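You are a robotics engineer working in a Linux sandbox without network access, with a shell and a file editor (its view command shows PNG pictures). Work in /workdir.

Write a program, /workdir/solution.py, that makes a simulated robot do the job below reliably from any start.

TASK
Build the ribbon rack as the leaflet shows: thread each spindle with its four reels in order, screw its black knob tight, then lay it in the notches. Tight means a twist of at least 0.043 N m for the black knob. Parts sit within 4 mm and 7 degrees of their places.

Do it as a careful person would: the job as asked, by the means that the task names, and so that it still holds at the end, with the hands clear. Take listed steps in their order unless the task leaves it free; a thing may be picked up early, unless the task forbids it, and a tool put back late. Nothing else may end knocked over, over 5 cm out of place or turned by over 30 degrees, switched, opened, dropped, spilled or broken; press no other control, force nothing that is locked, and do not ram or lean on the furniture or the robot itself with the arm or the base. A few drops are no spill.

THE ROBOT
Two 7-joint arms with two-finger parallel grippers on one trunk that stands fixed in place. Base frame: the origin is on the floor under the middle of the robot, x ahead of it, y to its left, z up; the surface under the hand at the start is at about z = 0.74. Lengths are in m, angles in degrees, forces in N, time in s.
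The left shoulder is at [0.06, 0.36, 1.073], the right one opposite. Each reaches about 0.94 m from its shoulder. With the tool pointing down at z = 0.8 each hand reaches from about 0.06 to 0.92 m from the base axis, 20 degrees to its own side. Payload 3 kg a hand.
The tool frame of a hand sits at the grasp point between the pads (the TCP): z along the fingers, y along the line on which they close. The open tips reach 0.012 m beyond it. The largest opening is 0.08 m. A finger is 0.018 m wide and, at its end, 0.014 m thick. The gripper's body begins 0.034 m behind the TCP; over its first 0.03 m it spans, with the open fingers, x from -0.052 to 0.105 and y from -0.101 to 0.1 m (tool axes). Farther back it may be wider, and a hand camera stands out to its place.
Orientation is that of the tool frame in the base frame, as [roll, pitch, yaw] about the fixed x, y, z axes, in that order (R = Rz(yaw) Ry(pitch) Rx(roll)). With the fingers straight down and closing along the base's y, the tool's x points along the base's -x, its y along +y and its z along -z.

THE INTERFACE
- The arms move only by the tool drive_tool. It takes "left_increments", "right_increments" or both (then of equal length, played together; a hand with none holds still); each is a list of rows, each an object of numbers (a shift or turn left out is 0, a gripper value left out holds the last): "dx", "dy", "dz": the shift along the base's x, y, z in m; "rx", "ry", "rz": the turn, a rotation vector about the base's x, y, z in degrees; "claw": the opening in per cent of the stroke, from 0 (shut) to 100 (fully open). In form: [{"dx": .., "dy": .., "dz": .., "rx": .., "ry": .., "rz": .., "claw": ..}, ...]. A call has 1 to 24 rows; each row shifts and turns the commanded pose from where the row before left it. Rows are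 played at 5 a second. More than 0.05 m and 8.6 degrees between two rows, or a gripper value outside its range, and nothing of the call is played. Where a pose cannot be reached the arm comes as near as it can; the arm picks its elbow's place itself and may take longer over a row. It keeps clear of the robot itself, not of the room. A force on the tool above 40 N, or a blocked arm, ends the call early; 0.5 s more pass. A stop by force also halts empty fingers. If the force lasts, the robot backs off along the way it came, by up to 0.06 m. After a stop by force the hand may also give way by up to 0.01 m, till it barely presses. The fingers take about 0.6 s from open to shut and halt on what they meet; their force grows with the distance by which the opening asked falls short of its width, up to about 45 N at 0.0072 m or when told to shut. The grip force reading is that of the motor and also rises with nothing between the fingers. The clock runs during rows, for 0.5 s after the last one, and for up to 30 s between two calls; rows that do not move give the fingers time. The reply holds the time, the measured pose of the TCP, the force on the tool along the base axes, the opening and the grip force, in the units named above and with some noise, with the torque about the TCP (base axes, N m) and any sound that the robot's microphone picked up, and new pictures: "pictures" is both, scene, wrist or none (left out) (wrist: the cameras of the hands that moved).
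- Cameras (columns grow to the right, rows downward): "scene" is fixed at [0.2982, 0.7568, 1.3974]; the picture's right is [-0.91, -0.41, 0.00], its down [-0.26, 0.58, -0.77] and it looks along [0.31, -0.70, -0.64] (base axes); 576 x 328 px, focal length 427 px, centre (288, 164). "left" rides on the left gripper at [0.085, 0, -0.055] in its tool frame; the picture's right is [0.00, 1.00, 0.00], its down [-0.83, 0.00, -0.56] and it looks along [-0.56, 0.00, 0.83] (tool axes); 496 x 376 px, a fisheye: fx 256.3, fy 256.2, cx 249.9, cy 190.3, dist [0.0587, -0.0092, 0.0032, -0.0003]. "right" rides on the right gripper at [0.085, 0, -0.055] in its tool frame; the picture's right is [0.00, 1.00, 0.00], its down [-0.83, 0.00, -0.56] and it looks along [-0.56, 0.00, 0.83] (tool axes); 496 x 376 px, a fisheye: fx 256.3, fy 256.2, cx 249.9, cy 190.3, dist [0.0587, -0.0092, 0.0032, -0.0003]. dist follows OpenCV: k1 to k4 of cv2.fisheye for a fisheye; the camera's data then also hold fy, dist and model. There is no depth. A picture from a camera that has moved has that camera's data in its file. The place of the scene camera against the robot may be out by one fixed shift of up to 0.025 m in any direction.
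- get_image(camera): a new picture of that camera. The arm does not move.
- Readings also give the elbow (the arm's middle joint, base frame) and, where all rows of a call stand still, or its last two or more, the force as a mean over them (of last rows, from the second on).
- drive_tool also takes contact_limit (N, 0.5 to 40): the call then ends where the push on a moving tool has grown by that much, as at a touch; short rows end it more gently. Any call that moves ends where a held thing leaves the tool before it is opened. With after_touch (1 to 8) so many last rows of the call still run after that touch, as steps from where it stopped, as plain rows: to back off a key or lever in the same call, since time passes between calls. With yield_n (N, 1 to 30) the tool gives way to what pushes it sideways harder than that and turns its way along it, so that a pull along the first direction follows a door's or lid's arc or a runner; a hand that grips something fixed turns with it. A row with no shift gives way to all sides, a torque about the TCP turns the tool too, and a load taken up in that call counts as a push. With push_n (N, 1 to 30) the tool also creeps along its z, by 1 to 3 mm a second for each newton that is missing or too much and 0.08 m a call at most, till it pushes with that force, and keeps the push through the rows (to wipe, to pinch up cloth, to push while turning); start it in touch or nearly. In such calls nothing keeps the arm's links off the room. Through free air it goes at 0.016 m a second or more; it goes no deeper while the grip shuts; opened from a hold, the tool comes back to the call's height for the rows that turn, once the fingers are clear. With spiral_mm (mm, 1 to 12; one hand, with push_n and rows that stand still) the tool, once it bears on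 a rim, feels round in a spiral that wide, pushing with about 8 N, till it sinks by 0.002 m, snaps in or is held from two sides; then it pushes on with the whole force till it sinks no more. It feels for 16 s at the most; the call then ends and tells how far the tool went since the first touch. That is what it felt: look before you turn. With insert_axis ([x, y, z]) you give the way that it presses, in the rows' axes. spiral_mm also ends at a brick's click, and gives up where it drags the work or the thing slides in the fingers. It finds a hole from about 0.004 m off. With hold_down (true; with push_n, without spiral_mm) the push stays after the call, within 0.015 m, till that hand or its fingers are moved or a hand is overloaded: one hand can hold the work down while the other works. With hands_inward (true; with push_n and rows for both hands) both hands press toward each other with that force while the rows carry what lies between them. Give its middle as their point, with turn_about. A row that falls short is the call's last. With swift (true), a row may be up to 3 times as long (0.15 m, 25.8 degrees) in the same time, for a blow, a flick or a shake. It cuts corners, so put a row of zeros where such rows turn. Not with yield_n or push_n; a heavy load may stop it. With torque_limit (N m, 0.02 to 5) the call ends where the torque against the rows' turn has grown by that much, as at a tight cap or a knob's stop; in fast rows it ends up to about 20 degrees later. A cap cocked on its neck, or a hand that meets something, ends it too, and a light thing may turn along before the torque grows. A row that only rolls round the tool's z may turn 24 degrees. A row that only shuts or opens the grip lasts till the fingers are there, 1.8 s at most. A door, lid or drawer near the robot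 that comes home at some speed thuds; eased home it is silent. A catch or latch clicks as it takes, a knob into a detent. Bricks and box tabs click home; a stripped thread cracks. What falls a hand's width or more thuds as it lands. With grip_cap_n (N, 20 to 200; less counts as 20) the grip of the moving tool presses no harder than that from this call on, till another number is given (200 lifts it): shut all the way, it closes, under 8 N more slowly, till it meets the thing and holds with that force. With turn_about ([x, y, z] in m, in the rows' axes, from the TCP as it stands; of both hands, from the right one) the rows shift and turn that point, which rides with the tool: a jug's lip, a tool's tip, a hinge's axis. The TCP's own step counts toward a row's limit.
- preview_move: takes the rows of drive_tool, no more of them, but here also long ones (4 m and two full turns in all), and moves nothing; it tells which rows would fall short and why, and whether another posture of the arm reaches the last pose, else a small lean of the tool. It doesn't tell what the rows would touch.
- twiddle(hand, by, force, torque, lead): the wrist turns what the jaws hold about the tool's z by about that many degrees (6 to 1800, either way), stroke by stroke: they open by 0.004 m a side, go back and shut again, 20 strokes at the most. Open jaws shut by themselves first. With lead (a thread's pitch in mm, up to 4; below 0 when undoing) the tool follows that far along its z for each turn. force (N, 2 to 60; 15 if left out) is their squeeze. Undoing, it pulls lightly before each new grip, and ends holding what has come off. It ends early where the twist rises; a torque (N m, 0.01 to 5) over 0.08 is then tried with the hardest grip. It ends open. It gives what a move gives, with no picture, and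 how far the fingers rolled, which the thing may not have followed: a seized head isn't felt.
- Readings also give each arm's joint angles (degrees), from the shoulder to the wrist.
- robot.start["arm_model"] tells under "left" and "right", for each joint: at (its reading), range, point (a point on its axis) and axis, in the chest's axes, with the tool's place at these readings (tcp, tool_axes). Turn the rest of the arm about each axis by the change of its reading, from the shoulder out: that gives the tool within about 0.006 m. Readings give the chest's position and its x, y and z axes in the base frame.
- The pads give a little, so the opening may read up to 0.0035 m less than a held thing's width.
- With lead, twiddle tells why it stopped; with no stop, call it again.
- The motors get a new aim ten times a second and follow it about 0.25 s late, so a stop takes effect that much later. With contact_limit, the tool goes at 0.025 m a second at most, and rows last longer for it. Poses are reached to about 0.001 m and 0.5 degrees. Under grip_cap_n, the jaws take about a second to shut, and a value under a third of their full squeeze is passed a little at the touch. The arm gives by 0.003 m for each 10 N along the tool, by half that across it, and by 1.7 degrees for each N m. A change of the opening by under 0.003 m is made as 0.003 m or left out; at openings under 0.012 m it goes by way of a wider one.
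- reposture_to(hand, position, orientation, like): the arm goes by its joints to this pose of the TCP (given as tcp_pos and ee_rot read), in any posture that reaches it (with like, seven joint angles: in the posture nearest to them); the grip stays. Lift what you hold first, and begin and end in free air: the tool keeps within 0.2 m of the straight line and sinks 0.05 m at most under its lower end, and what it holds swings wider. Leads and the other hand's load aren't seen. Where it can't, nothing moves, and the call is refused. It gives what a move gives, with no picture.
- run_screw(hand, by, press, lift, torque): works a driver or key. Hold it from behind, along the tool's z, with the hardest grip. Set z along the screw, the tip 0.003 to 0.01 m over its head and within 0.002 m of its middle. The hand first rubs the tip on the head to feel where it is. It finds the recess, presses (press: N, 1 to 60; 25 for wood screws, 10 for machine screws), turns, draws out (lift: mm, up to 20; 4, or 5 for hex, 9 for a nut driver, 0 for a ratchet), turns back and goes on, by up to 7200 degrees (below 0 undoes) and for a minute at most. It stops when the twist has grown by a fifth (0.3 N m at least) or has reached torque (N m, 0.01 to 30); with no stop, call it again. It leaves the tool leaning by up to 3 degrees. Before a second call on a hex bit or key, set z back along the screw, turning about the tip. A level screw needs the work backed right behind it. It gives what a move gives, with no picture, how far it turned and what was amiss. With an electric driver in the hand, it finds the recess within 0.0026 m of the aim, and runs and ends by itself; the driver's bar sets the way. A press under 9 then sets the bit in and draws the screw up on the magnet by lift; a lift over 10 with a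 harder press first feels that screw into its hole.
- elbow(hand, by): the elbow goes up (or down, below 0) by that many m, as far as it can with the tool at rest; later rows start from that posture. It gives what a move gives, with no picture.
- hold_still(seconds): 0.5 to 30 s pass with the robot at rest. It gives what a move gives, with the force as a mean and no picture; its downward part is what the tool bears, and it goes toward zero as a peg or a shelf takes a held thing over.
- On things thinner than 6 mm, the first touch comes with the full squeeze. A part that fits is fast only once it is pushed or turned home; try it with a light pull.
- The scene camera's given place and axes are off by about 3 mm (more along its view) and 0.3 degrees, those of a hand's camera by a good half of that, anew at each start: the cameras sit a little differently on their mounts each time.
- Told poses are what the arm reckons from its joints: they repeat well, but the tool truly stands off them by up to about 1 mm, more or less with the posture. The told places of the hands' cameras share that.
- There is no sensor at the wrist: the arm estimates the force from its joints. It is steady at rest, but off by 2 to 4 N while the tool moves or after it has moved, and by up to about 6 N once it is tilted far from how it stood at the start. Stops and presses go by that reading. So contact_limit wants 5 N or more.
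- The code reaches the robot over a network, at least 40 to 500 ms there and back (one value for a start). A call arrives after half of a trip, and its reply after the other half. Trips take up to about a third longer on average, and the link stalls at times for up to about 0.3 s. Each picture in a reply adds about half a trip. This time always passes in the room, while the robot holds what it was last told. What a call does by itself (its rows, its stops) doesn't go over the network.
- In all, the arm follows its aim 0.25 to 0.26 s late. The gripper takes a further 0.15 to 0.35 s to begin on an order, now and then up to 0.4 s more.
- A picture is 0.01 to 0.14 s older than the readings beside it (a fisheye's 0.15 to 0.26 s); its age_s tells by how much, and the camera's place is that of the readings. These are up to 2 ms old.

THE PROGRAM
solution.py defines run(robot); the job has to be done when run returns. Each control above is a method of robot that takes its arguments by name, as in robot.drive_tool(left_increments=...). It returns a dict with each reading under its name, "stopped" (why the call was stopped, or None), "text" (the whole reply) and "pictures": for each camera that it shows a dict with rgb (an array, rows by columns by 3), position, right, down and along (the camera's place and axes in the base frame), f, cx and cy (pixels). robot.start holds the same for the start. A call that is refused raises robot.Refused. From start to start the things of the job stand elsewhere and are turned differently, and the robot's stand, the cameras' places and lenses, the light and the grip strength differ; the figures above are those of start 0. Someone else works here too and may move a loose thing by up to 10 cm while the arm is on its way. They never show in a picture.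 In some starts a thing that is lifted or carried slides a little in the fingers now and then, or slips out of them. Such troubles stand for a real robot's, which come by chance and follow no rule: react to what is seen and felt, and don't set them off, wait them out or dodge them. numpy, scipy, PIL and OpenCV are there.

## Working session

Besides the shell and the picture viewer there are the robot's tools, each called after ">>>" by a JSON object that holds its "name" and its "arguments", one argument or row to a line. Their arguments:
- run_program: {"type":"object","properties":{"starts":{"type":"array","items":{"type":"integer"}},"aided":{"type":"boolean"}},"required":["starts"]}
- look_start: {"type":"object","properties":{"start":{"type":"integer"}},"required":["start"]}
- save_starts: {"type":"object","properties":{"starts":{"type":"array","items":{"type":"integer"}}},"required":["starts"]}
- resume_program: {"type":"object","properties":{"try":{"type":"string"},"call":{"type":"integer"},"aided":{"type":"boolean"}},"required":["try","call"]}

Start 0 reads:
time: 0.0
left_tcp_pos: [0.6303, 0.2862, 1.0844]
left_ee_rot: [-179.9, 0.0, 180.0]
left_force: [0.0, 0.0, 0.0]
left_ft_torque: [0.0, 0.0, 0.0]
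left_gripper_width: 0.0799
left_grasp_force: 0.0
left_joint angles: [4.4, 4.1, 3.1, 111.4, -0.2, 64.5, 7.5]
left_elbow: [0.1641, 0.348, 1.3819]
right_tcp_pos: [0.5142, -0.1937, 1.0087]
right_ee_rot: [180.0, 0.0, 180.0]
right_force: [0.0, 0.0, 0.0]
right_ft_torque: [0.0, 0.0, 0.0]
right_gripper_width: 0.0799
right_grasp_force: 0.1
right_joint angles: [14.4, -6.5, 5.6, 135.9, 0.8, 50.5, 19.5]
right_elbow: [0.1031, -0.3411, 1.396]
chest position: [-0.0, 0.0, 1.0728]
chest axes: [[1.0, 0.0004, 0.0], [-0.0004, 1.0, 0.0], [0.0, 0.0, 1.0]]
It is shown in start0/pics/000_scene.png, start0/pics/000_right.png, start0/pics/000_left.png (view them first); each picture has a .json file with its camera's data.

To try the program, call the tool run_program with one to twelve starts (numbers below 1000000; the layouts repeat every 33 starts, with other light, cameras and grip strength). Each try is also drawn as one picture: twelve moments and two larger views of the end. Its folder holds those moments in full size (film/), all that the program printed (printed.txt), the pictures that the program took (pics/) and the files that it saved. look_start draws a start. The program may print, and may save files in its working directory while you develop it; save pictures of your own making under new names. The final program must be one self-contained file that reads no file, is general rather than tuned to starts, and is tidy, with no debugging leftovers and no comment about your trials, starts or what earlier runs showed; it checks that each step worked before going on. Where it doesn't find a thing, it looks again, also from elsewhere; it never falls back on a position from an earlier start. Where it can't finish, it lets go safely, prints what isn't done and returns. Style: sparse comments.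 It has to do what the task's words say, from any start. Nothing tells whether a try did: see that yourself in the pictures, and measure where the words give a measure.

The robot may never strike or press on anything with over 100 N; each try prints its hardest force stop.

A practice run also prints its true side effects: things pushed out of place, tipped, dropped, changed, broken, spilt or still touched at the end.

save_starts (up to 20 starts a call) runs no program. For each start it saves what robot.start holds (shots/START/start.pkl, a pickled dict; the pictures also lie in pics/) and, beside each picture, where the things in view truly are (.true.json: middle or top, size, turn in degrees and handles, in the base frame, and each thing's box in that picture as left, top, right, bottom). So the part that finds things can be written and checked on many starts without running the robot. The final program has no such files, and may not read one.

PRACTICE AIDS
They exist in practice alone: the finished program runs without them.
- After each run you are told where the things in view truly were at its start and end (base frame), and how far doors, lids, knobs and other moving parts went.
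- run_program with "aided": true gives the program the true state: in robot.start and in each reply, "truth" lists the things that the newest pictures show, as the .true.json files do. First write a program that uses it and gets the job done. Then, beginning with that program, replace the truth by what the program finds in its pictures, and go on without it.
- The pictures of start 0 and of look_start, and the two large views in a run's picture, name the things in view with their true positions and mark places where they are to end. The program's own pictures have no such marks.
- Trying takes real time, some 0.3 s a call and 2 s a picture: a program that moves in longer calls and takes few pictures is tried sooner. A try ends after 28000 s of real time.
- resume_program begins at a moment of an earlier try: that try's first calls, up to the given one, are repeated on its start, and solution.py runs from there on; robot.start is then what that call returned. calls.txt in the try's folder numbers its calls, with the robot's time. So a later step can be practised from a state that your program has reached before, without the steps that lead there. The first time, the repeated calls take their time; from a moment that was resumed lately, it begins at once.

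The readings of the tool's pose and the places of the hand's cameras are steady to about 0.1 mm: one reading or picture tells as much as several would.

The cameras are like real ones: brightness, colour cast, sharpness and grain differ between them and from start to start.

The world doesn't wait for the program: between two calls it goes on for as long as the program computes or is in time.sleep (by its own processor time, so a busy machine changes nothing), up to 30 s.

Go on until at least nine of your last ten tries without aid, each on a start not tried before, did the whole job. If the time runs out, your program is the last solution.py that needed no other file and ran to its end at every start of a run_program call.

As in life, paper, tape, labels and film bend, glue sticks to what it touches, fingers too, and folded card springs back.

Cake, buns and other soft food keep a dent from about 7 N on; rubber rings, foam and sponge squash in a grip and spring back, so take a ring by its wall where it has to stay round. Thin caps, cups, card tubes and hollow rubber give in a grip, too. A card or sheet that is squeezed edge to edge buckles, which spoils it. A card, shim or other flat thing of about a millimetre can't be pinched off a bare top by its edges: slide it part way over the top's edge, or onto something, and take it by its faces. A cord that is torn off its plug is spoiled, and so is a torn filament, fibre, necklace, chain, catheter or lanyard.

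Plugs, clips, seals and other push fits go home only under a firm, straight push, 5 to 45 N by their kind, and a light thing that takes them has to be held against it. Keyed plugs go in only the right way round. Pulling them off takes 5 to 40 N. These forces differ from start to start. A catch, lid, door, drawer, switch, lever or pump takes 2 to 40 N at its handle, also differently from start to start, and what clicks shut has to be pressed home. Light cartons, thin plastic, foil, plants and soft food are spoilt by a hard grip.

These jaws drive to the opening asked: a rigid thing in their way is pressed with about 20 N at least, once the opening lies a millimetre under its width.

```bash
cd /workdir; ls -laR . | head -50; cat start0/pics/*.json; nproc; free -g; python3 -c "import cv2, numpy, scipy, sys; print(cv2.__version__, numpy.__version__, scipy.__version__, sys.version)"
```

```text
.:
total 16
drwxr-xr-x  4 agent agent 4096 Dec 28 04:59 .
drwxr-xr-x 22 root  root  4096 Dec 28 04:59 ..
drwxr-xr-x  2 agent agent 4096 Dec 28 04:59 pics
drwxr-xr-x  3 agent agent 4096 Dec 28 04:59 start0

./pics:
total 8
drwxr-xr-x 2 agent agent 4096 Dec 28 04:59 .
drwxr-xr-x 4 agent agent 4096 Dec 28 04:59 ..

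./start0:
total 12
drwxr-xr-x 3 agent agent 4096 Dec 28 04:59 .
drwxr-xr-x 4 agent agent 4096 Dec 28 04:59 ..
drwxr-xr-x 2 agent agent 4096 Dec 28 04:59 pics

./start0/pics:
total 876
drwxr-xr-x 2 agent agent   4096 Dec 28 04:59 .
drwxr-xr-x 3 agent agent   4096 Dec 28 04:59 ..
-rw-r--r-- 1 agent agent    272 Jan  1  1970 000_left.json
-rw-r--r-- 1 agent agent 312138 Jan  1  1970 000_left.png
-rw-r--r-- 1 agent agent    273 Jan  1  1970 000_right.json
-rw-r--r-- 1 agent agent 266715 Jan  1  1970 000_right.png
-rw-r--r-- 1 agent agent    198 Jan  1  1970 000_scene.json
-rw-r--r-- 1 agent agent 288412 Jan  1  1970 000_scene.png
{"position": [0.5456, 0.2859, 1.139], "right": [-0.0013, 1.0, -0.0003], "down": [0.8268, 0.0012, 0.5626], "along": [0.5626, 0.0004, -0.8268], "f": 256.3, "cx": 249.9, "cy": 190.3, "fy": 256.2, "dist": [0.0587, -0.0092, 0.0032, -0.0003], "model": "fisheye", "age_s": 0.162}{"position": [0.4294, -0.1939, 1.0627], "right": [-0.0017, 1.0, 0.0004], "down": [0.8268, 0.0011, 0.5624], "along": [0.5624, 0.0013, -0.8268], "f": 256.3, "cx": 249.9, "cy": 190.3, "fy": 256.2, "dist": [0.0587, -0.0092, 0.0032, -0.0003], "model": "fisheye", "age_s": 0.232}{"position": [0.2982, 0.7568, 1.3974], "right": [-0.913, -0.4079, 0.0], "down": [-0.2599, 0.5819, -0.7706], "along": [0.3143, -0.7036, -0.6373], "f": 427.0, "cx": 288.0, "cy": 164.0, "age_s": 0.085}2
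               total        used        free      shared  buff/cache   available
Mem:               3           0           3           0           0           3
Swap:              0           0           0
4.12.0 2.3.5 1.16.1 3.13.15 (main, Aug  5 2026, 12:25:43) [GCC 15.3.0]
```

View /workdir/start0/pics/000_scene.png

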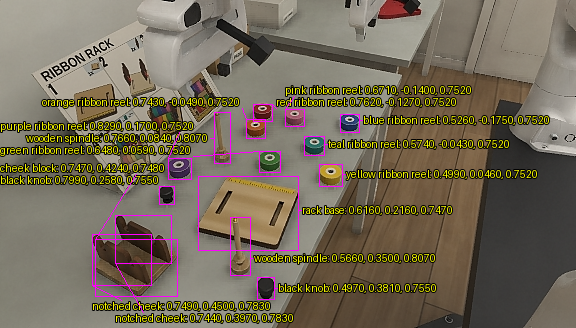

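View /workdir/start0/pics/000_right.png

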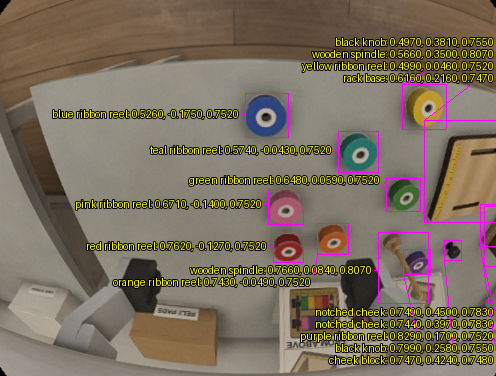

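View /workdir/start0/pics/000_left.png

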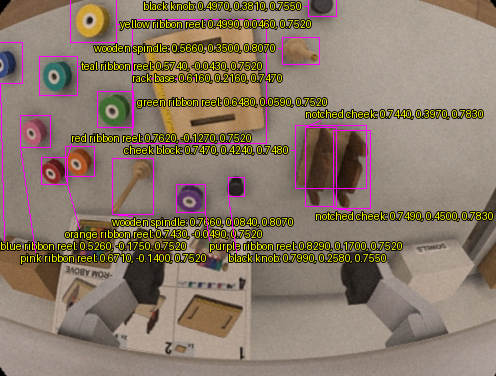

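>>> {"name": "save_starts", "arguments": {
  "starts": [0,1,2,3,4,5,6,7,8,9,10,11,12,13,14,15,16,17,18,19]
}}

```text
shots/0: start.pkl, pics/000_scene.true.json, pics/000_right.true.json, pics/000_left.true.json
shots/1: start.pkl, pics/000_scene.true.json, pics/000_right.true.json, pics/000_left.true.json
shots/2: start.pkl, pics/000_scene.true.json, pics/000_right.true.json, pics/000_left.true.json
shots/3: start.pkl, pics/000_scene.true.json, pics/000_right.true.json, pics/000_left.true.json
shots/4: start.pkl, pics/000_scene.true.json, pics/000_right.true.json, pics/000_left.true.json
shots/5: start.pkl, pics/000_scene.true.json, pics/000_right.true.json, pics/000_left.true.json
shots/6: start.pkl, pics/000_scene.true.json, pics/000_right.true.json, pics/000_left.true.json
shots/7: start.pkl, pics/000_scene.true.json, pics/000_right.true.json, pics/000_left.true.json
shots/8: start.pkl, pics/000_scene.true.json, pics/000_right.true.json, pics/000_left.true.json
shots/9: start.pkl, pics/000_scene.true.json, pics/000_right.true.json, pics/000_left.true.json
shots/10: start.pkl, pics/000_scene.true.json, pics/000_right.true.json, pics/000_left.true.json
shots/11: start.pkl, pics/000_scene.true.json, pics/000_right.true.json, pics/000_left.true.json
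shots/12: start.pkl, pics/000_scene.true.json, pics/000_right.true.json, pics/000_left.true.json
shots/13: start.pkl, pics/000_scene.true.json, pics/000_right.true.json, pics/000_left.true.json
shots/14: start.pkl, pics/000_scene.true.json, pics/000_right.true.json, pics/000_left.true.json
shots/15: start.pkl, pics/000_scene.true.json, pics/000_right.true.json, pics/000_left.true.json
shots/16: start.pkl, pics/000_scene.true.json, pics/000_right.true.json, pics/000_left.true.json
shots/17: start.pkl, pics/000_scene.true.json, pics/000_right.true.json, pics/000_left.true.json
shots/18: start.pkl, pics/000_scene.true.json, pics/000_right.true.json, pics/000_left.true.json
shots/19: start.pkl, pics/000_scene.true.json, pics/000_right.true.json, pics/000_left.true.json
```

```bash
cd /workdir; ls -R shots/0; cat shots/0/pics/000_scene.true.json; echo; python3 -c "
import pickle
d=pickle.load(open('shots/0/start.pkl','rb'))
for k,v in d.items():
    if k=='pictures':
        for c,p in v.items(): print(c,{a:(b if a!='rgb' else b.shape) for a,b in p.items()})
    else: print(k,':',v)
"
```

```text
shots/0:
pics
start.pkl

shots/0/pics:
000_left.json
000_left.png
000_left.true.json
000_right.json
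000_right.png
000_right.true.json
000_scene.json
000_scene.png
000_scene.true.json
{"time_s": 0.0, "things": [{"name": "rack base", "centre": [0.616, 0.216, 0.747], "size": [0.17, 0.164, 0.014], "yaw": 8.0, "tilt": 0, "foot_top_z": [0.74, 0.754], "box": [198, 176, 298, 250]}, {"name": "notched cheek", "centre": [0.749, 0.45, 0.783], "size": [0.009, 0.12, 0.07], "yaw": -95.0, "tilt": 0, "foot_top_z": [0.747, 0.818], "box": [92, 234, 151, 285]}, {"name": "notched cheek", "centre": [0.744, 0.397, 0.783], "size": [0.009, 0.12, 0.07], "yaw": -95.0, "tilt": 0, "foot_top_z": [0.747, 0.818], "box": [115, 215, 171, 263]}, {"name": "wooden spindle", "centre": [0.766, 0.084, 0.807], "size": [0.036, 0.036, 0.134], "yaw": 10.0, "tilt": 0, "foot_top_z": [0.74, 0.874], "box": [214, 112, 230, 163]}, {"name": "red ribbon reel", "centre": [0.762, -0.127, 0.752], "size": [0.05, 0.05, 0.024], "yaw": -57.0, "tilt": 0, "foot_top_z": [0.74, 0.764], "box": [253, 104, 272, 121]}, {"name": "orange ribbon reel", "centre": [0.743, -0.049, 0.752], "size": [0.05, 0.05, 0.024], "yaw": 87.0, "tilt": 0, "foot_top_z": [0.74, 0.764], "box": [246, 119, 265, 138]}, {"name": "yellow ribbon reel", "centre": [0.499, 0.046, 0.752], "size": [0.05, 0.05, 0.024], "yaw": -175.0, "tilt": 0, "foot_top_z": [0.74, 0.764], "box": [319, 164, 342, 186]}, {"name": "green ribbon reel", "centre": [0.648, 0.059, 0.752], "size": [0.05, 0.05, 0.024], "yaw": 41.0, "tilt": 0, "foot_top_z": [0.74, 0.764], "box": [259, 151, 280, 172]}, {"name": "wooden spindle", "centre": [0.566, 0.35, 0.807], "size": [0.036, 0.036, 0.134], "yaw": 152.0, "tilt": 0, "foot_top_z": [0.74, 0.874], "box": [230, 217, 250, 275]}, {"name": "teal ribbon reel", "centre": [0.574, -0.043, 0.752], "size": [0.05, 0.05, 0.024], "yaw": 148.0, "tilt": 0, "foot_top_z":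 [0.74, 0.764], "box": [304, 136, 324, 155]}, {"name": "blue ribbon reel", "centre": [0.526, -0.175, 0.752], "size": [0.05, 0.05, 0.024], "yaw": 7.0, "tilt": 0, "foot_top_z": [0.74, 0.764], "box": [340, 114, 359, 132]}, {"name": "purple ribbon reel", "centre": [0.829, 0.17, 0.752], "size": [0.05, 0.05, 0.024], "yaw": -45.0, "tilt": 0, "foot_top_z": [0.74, 0.764], "box": [168, 158, 191, 179]}, {"name": "pink ribbon reel", "centre": [0.671, -0.14, 0.752], "size": [0.05, 0.05, 0.024], "yaw": -145.0, "tilt": 0, "foot_top_z": [0.74, 0.764], "box": [285, 109, 304, 126]}, {"name": "black knob", "centre": [0.799, 0.258, 0.755], "size": [0.03, 0.03, 0.031], "yaw": -168.0, "tilt": 0, "foot_top_z": [0.74, 0.771], "box": [159, 186, 174, 204]}, {"name": "black knob", "centre": [0.497, 0.381, 0.755], "size": [0.03, 0.03, 0.031], "yaw": -86.0, "tilt": 0, "foot_top_z": [0.74, 0.771], "box": [257, 277, 274, 299]}, {"name": "cheek block", "centre": [0.747, 0.424, 0.748], "size": [0.1, 0.11, 0.016], "yaw": -95.0, "tilt": 0, "foot_top_z": [0.74, 0.756], "box": [95, 239, 177, 296]}]}
stopped : None
text : time: 0.0
left_tcp_pos: [0.6303, 0.2862, 1.0844]
left_ee_rot: [-179.9, 0.0, 180.0]
left_force: [0.0, 0.0, 0.0]
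left_ft_torque: [0.0, 0.0, 0.0]
left_gripper_width: 0.0799
left_grasp_force: 0.0
left_joint angles: [4.4, 4.1, 3.1, 111.4, -0.2, 64.5, 7.5]
left_elbow: [0.1641, 0.348, 1.3819]
right_tcp_pos: [0.5142, -0.1937, 1.0087]
right_ee_rot: [180.0, 0.0, 180.0]
right_force: [0.0, 0.0, 0.0]
right_ft_torque: [0.0, 0.0, 0.0]
right_gripper_width: 0.0799
right_grasp_force: 0.1
right_joint angles: [14.4, -6.5, 5.6, 135.9, 0.8, 50.5, 19.5]
right_elbow: [0.1031, -0.3411, 1.396]
chest position: [-0.0, 0.0, 1.0728]
chest axes: [[1.0, 0.0004, 0.0], [-0.0004, 1.0, 0.0], [0.0, 0.0, 1.0]]
time : 0.0
left_tcp_pos : [0.6303, 0.2862, 1.0844]
left_ee_rot : [-179.9, 0.0, 180.0]
left_force : [0.0, 0.0, 0.0]
left_ft_torque : [0.0, 0.0, 0.0]
left_gripper_width : 0.0799
left_grasp_force : 0.0
left_joint angles : [4.4, 4.1, 3.1, 111.4, -0.2, 64.5, 7.5]
left_elbow : [0.1641, 0.348, 1.3819]
right_tcp_pos : [0.5142, -0.1937, 1.0087]
right_ee_rot : [180.0, 0.0, 180.0]
right_force : [0.0, 0.0, 0.0]
right_ft_torque : [0.0, 0.0, 0.0]
right_gripper_width : 0.0799
right_grasp_force : 0.1
right_joint angles : [14.4, -6.5, 5.6, 135.9, 0.8, 50.5, 19.5]
right_elbow : [0.1031, -0.3411, 1.396]
chest position : [-0.0, 0.0, 1.0728]
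chest axes : [[1.0, 0.0004, 0.0], [-0.0004, 1.0, 0.0], [0.0, 0.0, 1.0]]
scene {'position': array([0.2982, 0.7568, 1.3974]), 'right': array([-0.913 , -0.4079,  0.    ]), 'down': array([-0.2599,  0.5819, -0.7706]), 'along': array([ 0.3143, -0.7036, -0.6373]), 'f': 427.0, 'cx': 288.0, 'cy': 164.0, 'age_s': 0.085, 'rgb': (328, 576, 3)}
right {'position': array([ 0.4294, -0.1939,  1.0627]), 'right': array([-1.7e-03,  1.0e+00,  4.0e-04]), 'down': array([0.8268, 0.0011, 0.5624]), 'along': array([ 0.5624,  0.0013, -0.8268]), 'f': 256.3, 'cx': 249.9, 'cy': 190.3, 'fy': 256.2, 'dist': array([ 0.0587, -0.0092,  0.0032, -0.0003]), 'model': 'fisheye', 'age_s': 0.232, 'rgb': (376, 496, 3)}
left {'position': array([0.5456, 0.2859, 1.139 ]), 'right': array([-1.3e-03,  1.0e+00, -3.0e-04]), 'down': array([0.8268, 0.0012, 0.5626]), 'along': array([ 5.626e-01,  4.000e-04, -8.268e-01]), 'f': 256.3, 'cx': 249.9, 'cy': 190.3, 'fy': 256.2, 'dist': array([ 0.0587, -0.0092,  0.0032, -0.0003]), 'model': 'fisheye', 'age_s': 0.162, 'rgb': (376, 496, 3)}
arm_model : {'left': {'at': [4.38, 4.12, 3.08, 111.37, -0.17, 64.5, 7.53], 'range': [[-164.0, 164.0], [-99.0, 99.0], [-164.0, 164.0], [6.0, 174.0], [-164.0, 164.0], [-33.0, 179.0], [-209.0, 119.0]], 'point': [[0.06, 0.36, 0.0], [0.06, 0.36, 0.0], [0.0826, 0.3583, 0.3152], [0.1642, 0.3476, 0.3093], [0.5431, 0.2977, 0.2186], [0.5431, 0.2977, 0.2186], [0.6304, 0.2861, 0.1116]], 'axis': [[0.0, 0.0, -1.0], [0.0763, 0.9971, 0.0], [-0.0716, 0.0055, -0.9974], [0.1296, 0.9916, -0.0039], [-0.8949, 0.1186, 0.4302], [0.1308, 0.9914, -0.0012], [-0.0002, 0.0012, 1.0]], 'slides': [False, False, False, False, False, False, False], 'tcp': [0.6304, 0.286, 0.0116], 'tool_axes': [[-1.0, -0.0002, -0.0002], [-0.0002, 1.0, -0.0012], [0.0002, -0.0012, -1.0]]}, 'right': {'at':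 [14.41, -6.47, 5.6, 135.92, 0.8, 50.52, 19.46], 'range': [[-164.0, 164.0], [-99.0, 99.0], [-164.0, 164.0], [6.0, 174.0], [-164.0, 164.0], [-33.0, 179.0], [-209.0, 119.0]], 'point': [[0.06, -0.36, 0.0], [0.06, -0.36, 0.0], [0.0255, -0.3689, 0.314], [0.1025, -0.3408, 0.3232], [0.431, -0.2234, 0.1427], [0.431, -0.2234, 0.1427], [0.514, -0.1941, 0.0357]], 'axis': [[0.0, 0.0, 1.0], [-0.2489, 0.9685, 0.0], [-0.1091, -0.0281, 0.9936], [-0.3417, 0.9398, -0.011], [0.7277, 0.2572, -0.6358], [-0.3334, 0.9428, -0.0003], [0.0, -0.0003, -1.0]], 'slides': [False, False, False, False, False, False, False], 'tcp': [0.514, -0.1941, -0.0643], 'tool_axes': [[-1.0, -0.0003, 0.0], [-0.0003, 1.0, -0.0003], [0.0, -0.0003, -1.0]]}}
```

>>> {"name": "save_starts", "arguments": {
  "starts": [20,21,22,23,24,25,26,27,28,29,30,31,32]
}}

```text
shots/20: start.pkl, pics/000_scene.true.json, pics/000_right.true.json, pics/000_left.true.json
shots/21: start.pkl, pics/000_scene.true.json, pics/000_right.true.json, pics/000_left.true.json
shots/22: start.pkl, pics/000_scene.true.json, pics/000_right.true.json, pics/000_left.true.json
shots/23: start.pkl, pics/000_scene.true.json, pics/000_right.true.json, pics/000_left.true.json
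shots/24: start.pkl, pics/000_scene.true.json, pics/000_right.true.json, pics/000_left.true.json
shots/25: start.pkl, pics/000_scene.true.json, pics/000_right.true.json, pics/000_left.true.json
shots/26: start.pkl, pics/000_scene.true.json, pics/000_right.true.json, pics/000_left.true.json
shots/27: start.pkl, pics/000_scene.true.json, pics/000_right.true.json, pics/000_left.true.json
shots/28: start.pkl, pics/000_scene.true.json, pics/000_right.true.json, pics/000_left.true.json
shots/29: start.pkl, pics/000_scene.true.json, pics/000_right.true.json, pics/000_left.true.json
shots/30: start.pkl, pics/000_scene.true.json, pics/000_right.true.json, pics/000_left.true.json
shots/31: start.pkl, pics/000_scene.true.json, pics/000_right.true.json, pics/000_left.true.json
shots/32: start.pkl, pics/000_scene.true.json, pics/000_right.true.json, pics/000_left.true.json
```

```bash
cd /workdir; mkdir -p v; python3 -c "
import pickle, numpy as np, cv2
from PIL import Image
for k in range(3):
    ims=[]
    for s in range(k*12,min(33,k*12+12)):
        d=pickle.load(open(f'shots/{s}/start.pkl','rb'))
        im=d['scene']['rgb'].copy()
        cv2.putText(im,str(s),(5,20),0,0.7,(255,255,0),2)
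        ims.append(im)
    while len(ims)<12: ims.append(ims[0]*0)
    Image.fromarray(np.vstack([np.hstack(ims[i*3:i*3+3]) for i in range(4)])).save(f'v/scenes{k}.png')
d=pickle.load(open('shots/0/start.pkl','rb'))
Image.fromarray(d['scene']['rgb']).resize((1728,984),Image.LANCZOS).save('v/s0.png')
"
```

```text
Traceback (most recent call last):
  File "<string>", line 8, in <module>
    im=d['scene']['rgb'].copy()
       ~^^^^^^^^^
KeyError: 'scene'
```

View /workdir/v/s0.png

```text
The path /workdir/v/s0.png does not exist. Please provide a valid path.
```

View /workdir/v/scenes0.png

```text
The path /workdir/v/scenes0.png does not exist. Please provide a valid path.
```

```bash
cd /workdir; mkdir -p v; python3 -c "
import pickle, numpy as np, cv2
from PIL import Image
for k in range(3):
    ims=[]
    for s in range(k*12,min(33,k*12+12)):
        d=pickle.load(open(f'shots/{s}/start.pkl','rb'))['pictures']
        im=d['scene']['rgb'].copy()
        cv2.putText(im,str(s),(5,20),0,0.7,(255,255,0),2)
        ims.append(im)
    while len(ims)<12: ims.append(ims[0]*0)
    Image.fromarray(np.vstack([np.hstack(ims[i*3:i*3+3]) for i in range(4)])).save(f'v/scenes{k}.png')
d=pickle.load(open('shots/0/start.pkl','rb'))['pictures']
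Image.fromarray(d['scene']['rgb']).resize((1728,984),Image.LANCZOS).save('v/s0.png')
"
```

```text
(no output)
```

View /workdir/v/s0.png

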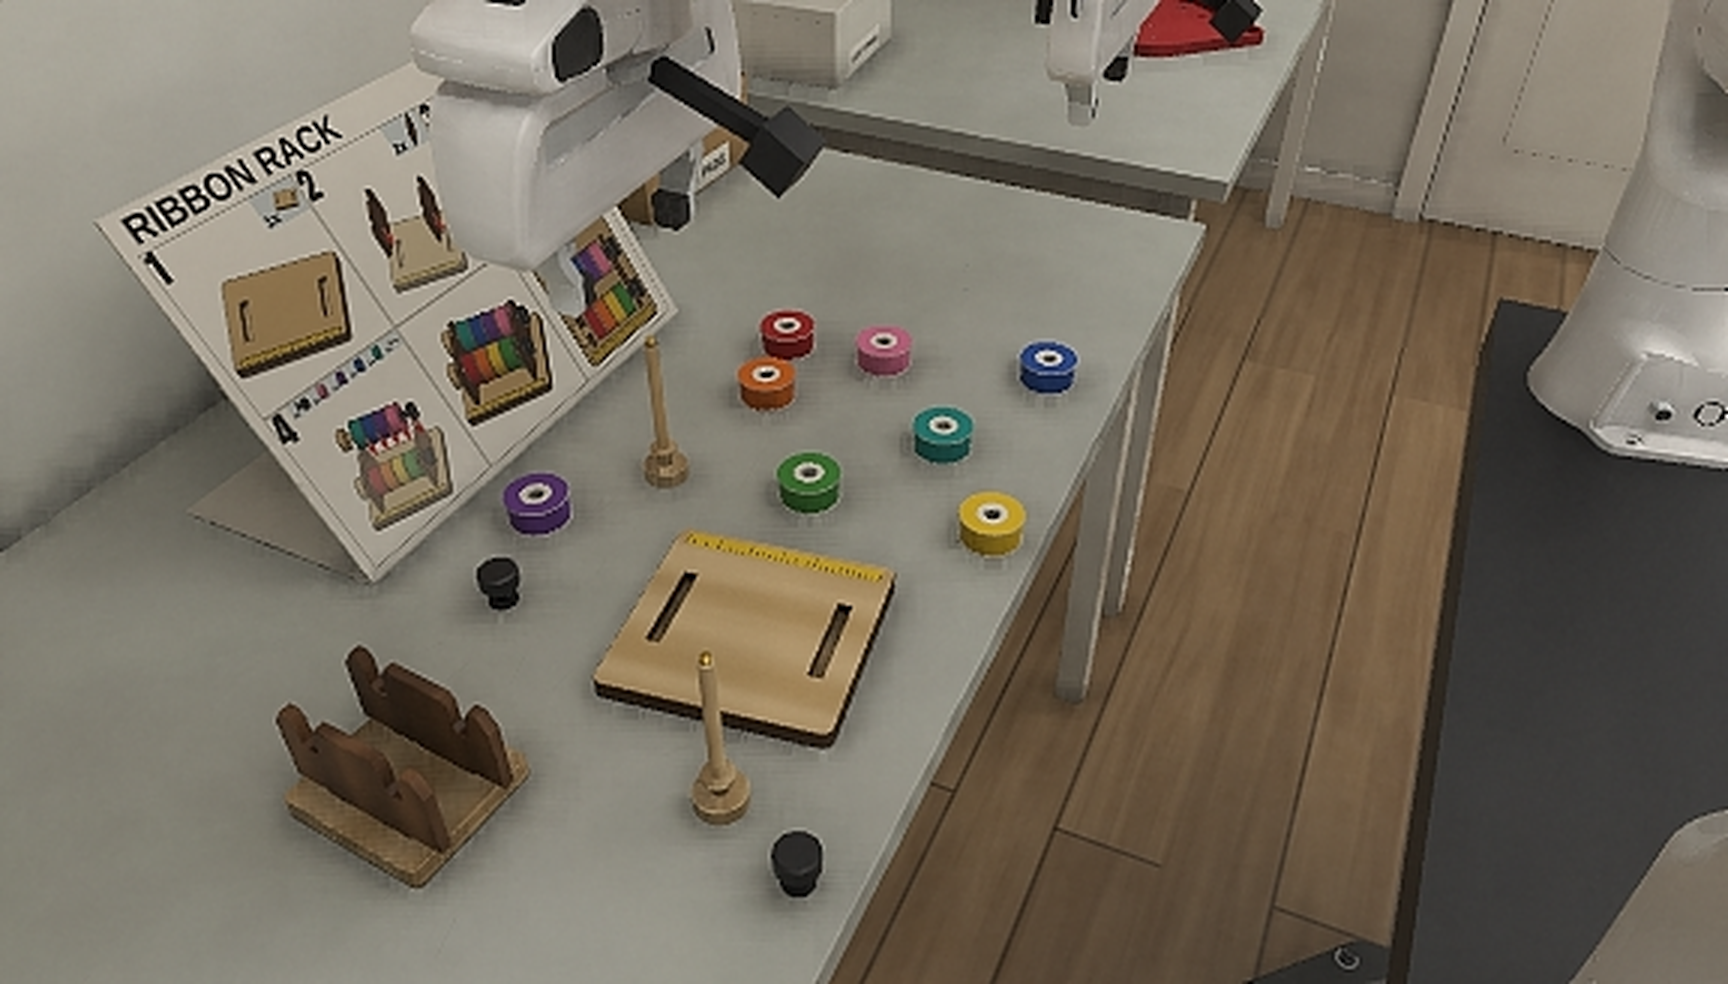

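View /workdir/v/scenes0.png

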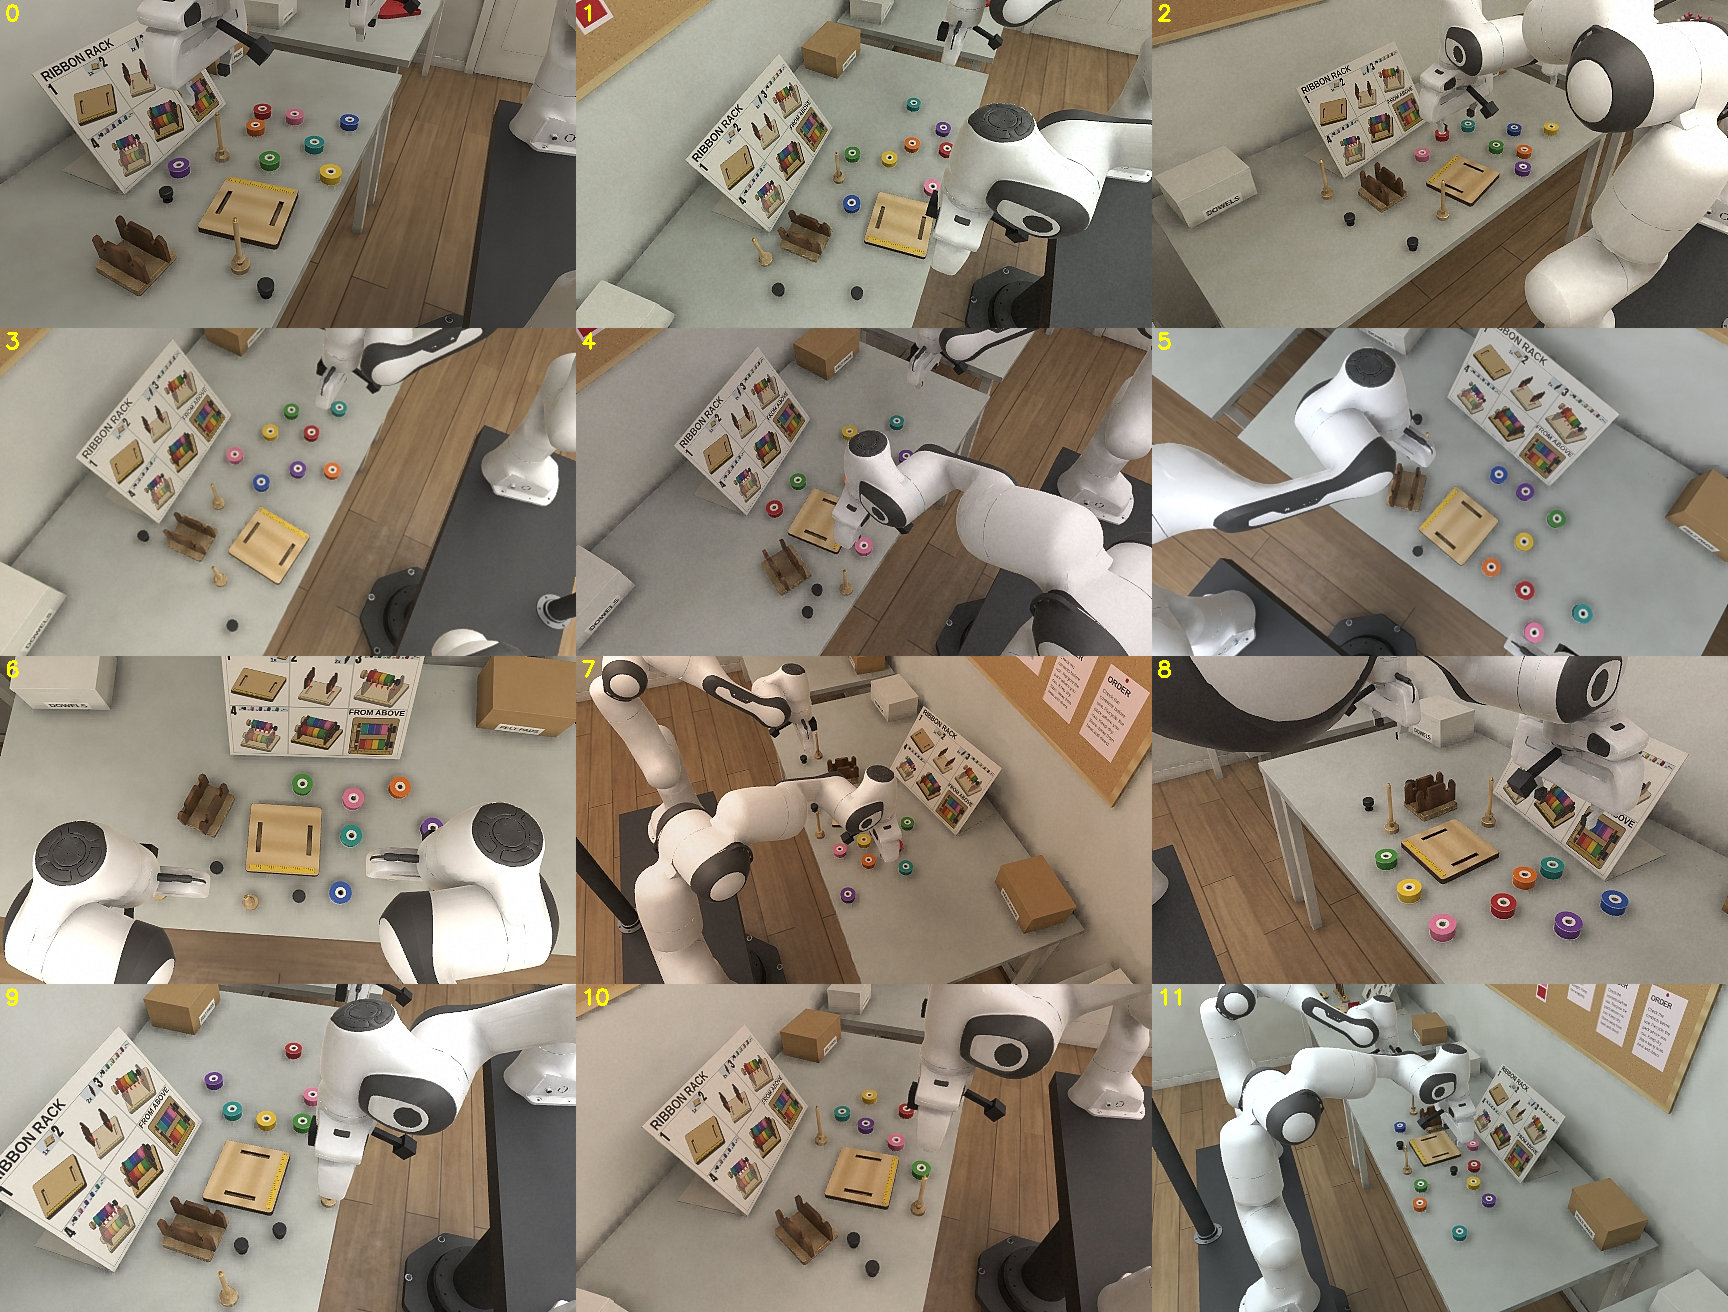

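View /workdir/v/scenes1.png

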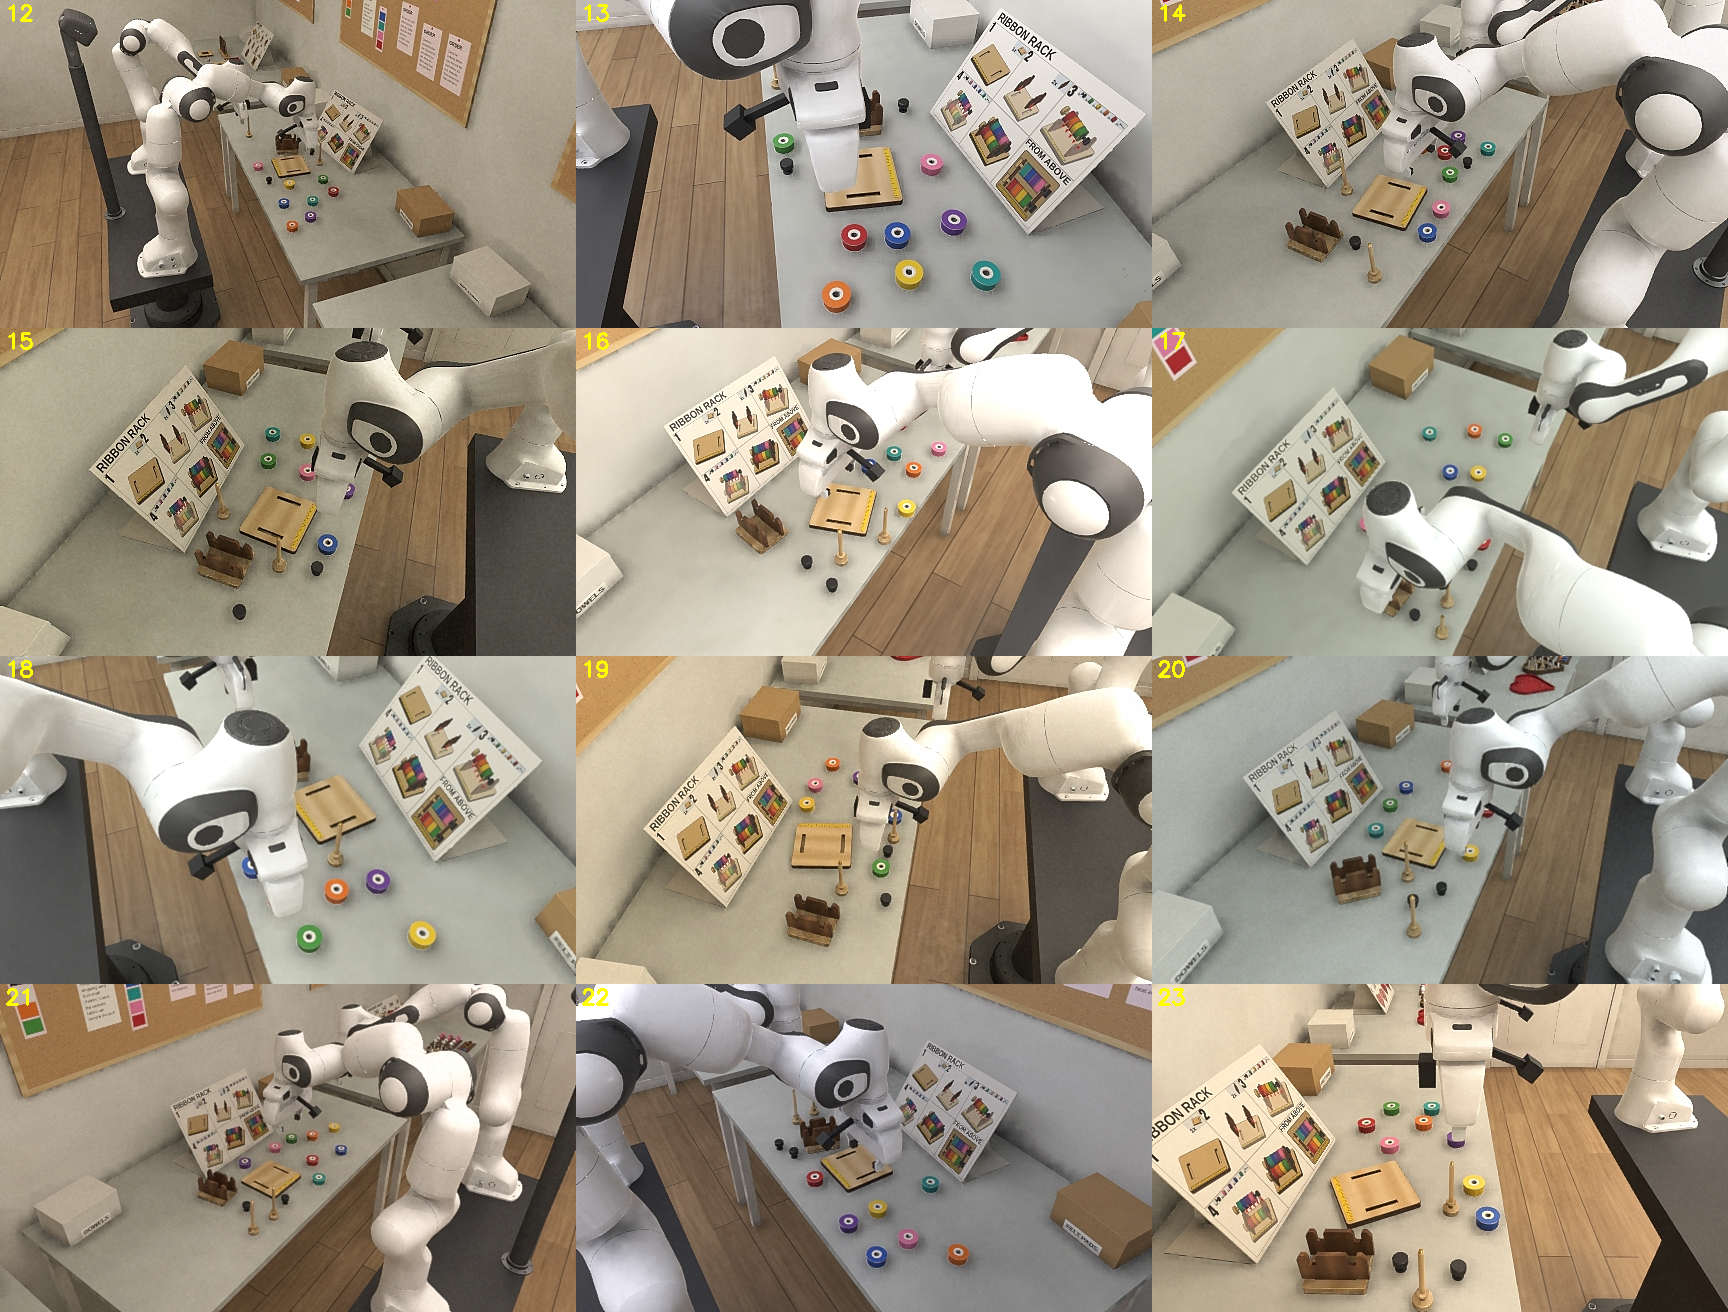

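View /workdir/v/scenes2.png

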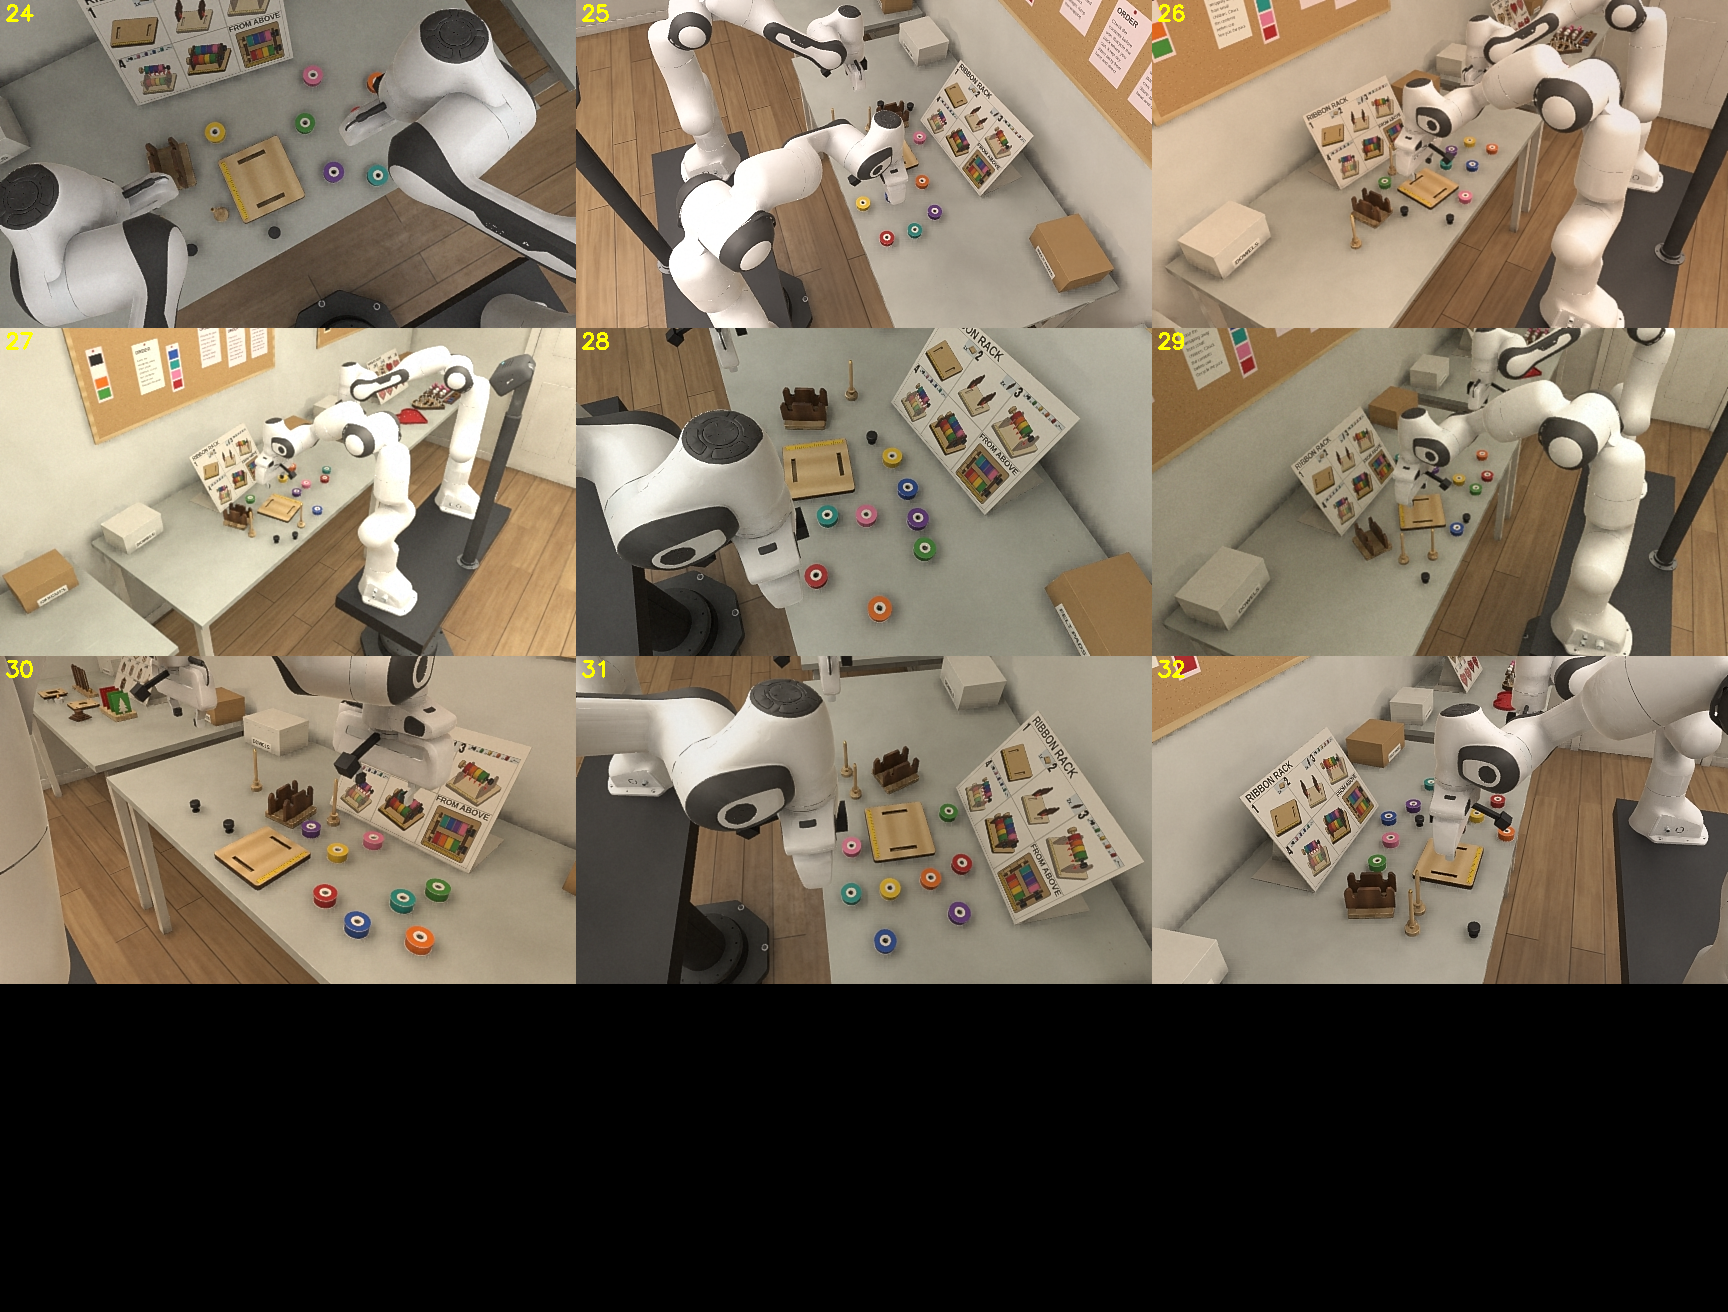

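```bash
cd /workdir; cat > truthlib.py <<'E'
import json, glob, pickle, numpy as np
def things(s):
    out=[]
    for c in ['scene','left','right']:
        for t in json.load(open(f'/workdir/shots/{s}/pics/000_{c}.true.json'))['things']:
            if not any(o['name']==t['name'] and np.allclose(o['centre'],t['centre'],atol=2e-3) for o in out): out.append(t)
    return out
def start(s): return pickle.load(open(f'/workdir/shots/{s}/start.pkl','rb'))
E
python3 -c "
from truthlib import *
import collections
R=collections.defaultdict(list)
for s in range(33):
    T=things(s); d=start(s)
    b=[t for t in T if t['name']=='rack base'][0]
    cb=[t for t in T if t['name']=='cheek block'][0]
    print(s,len(T),b['centre'],b['yaw'],cb['centre'][:2],cb['yaw'],[t['yaw'] for t in T if 'notched' in t['name']],d['left_tcp_pos'],d['left_ee_rot'],d['right_tcp_pos'],d['right_ee_rot'])
    for t in T: R[t['name']].append(t['centre']+t['size'])
for k,v in R.items(): print(k,len(v),np.min(v,0),np.max(v,0))
for s in (0,5,10,15): print(start(s)['chest position'],start(s)['chest axes'])
"
```

```text
0 16 [0.616, 0.216, 0.747] 8.0 [0.747, 0.424] -95.0 [-95.0, -95.0] [0.6303, 0.2862, 1.0844] [-179.9, 0.0, 180.0] [0.5142, -0.1937, 1.0087] [180.0, 0.0, 180.0]Traceback (most recent call last):
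  File "<string>", line 8, in <module>
    cb=[t for t in T if t['name']=='cheek block'][0]
       ~~~~~~~~~~~~~~~~~~~~~~~~~~~~~~~~~~~~~~~~~~^^^
IndexError: list index out of range
```

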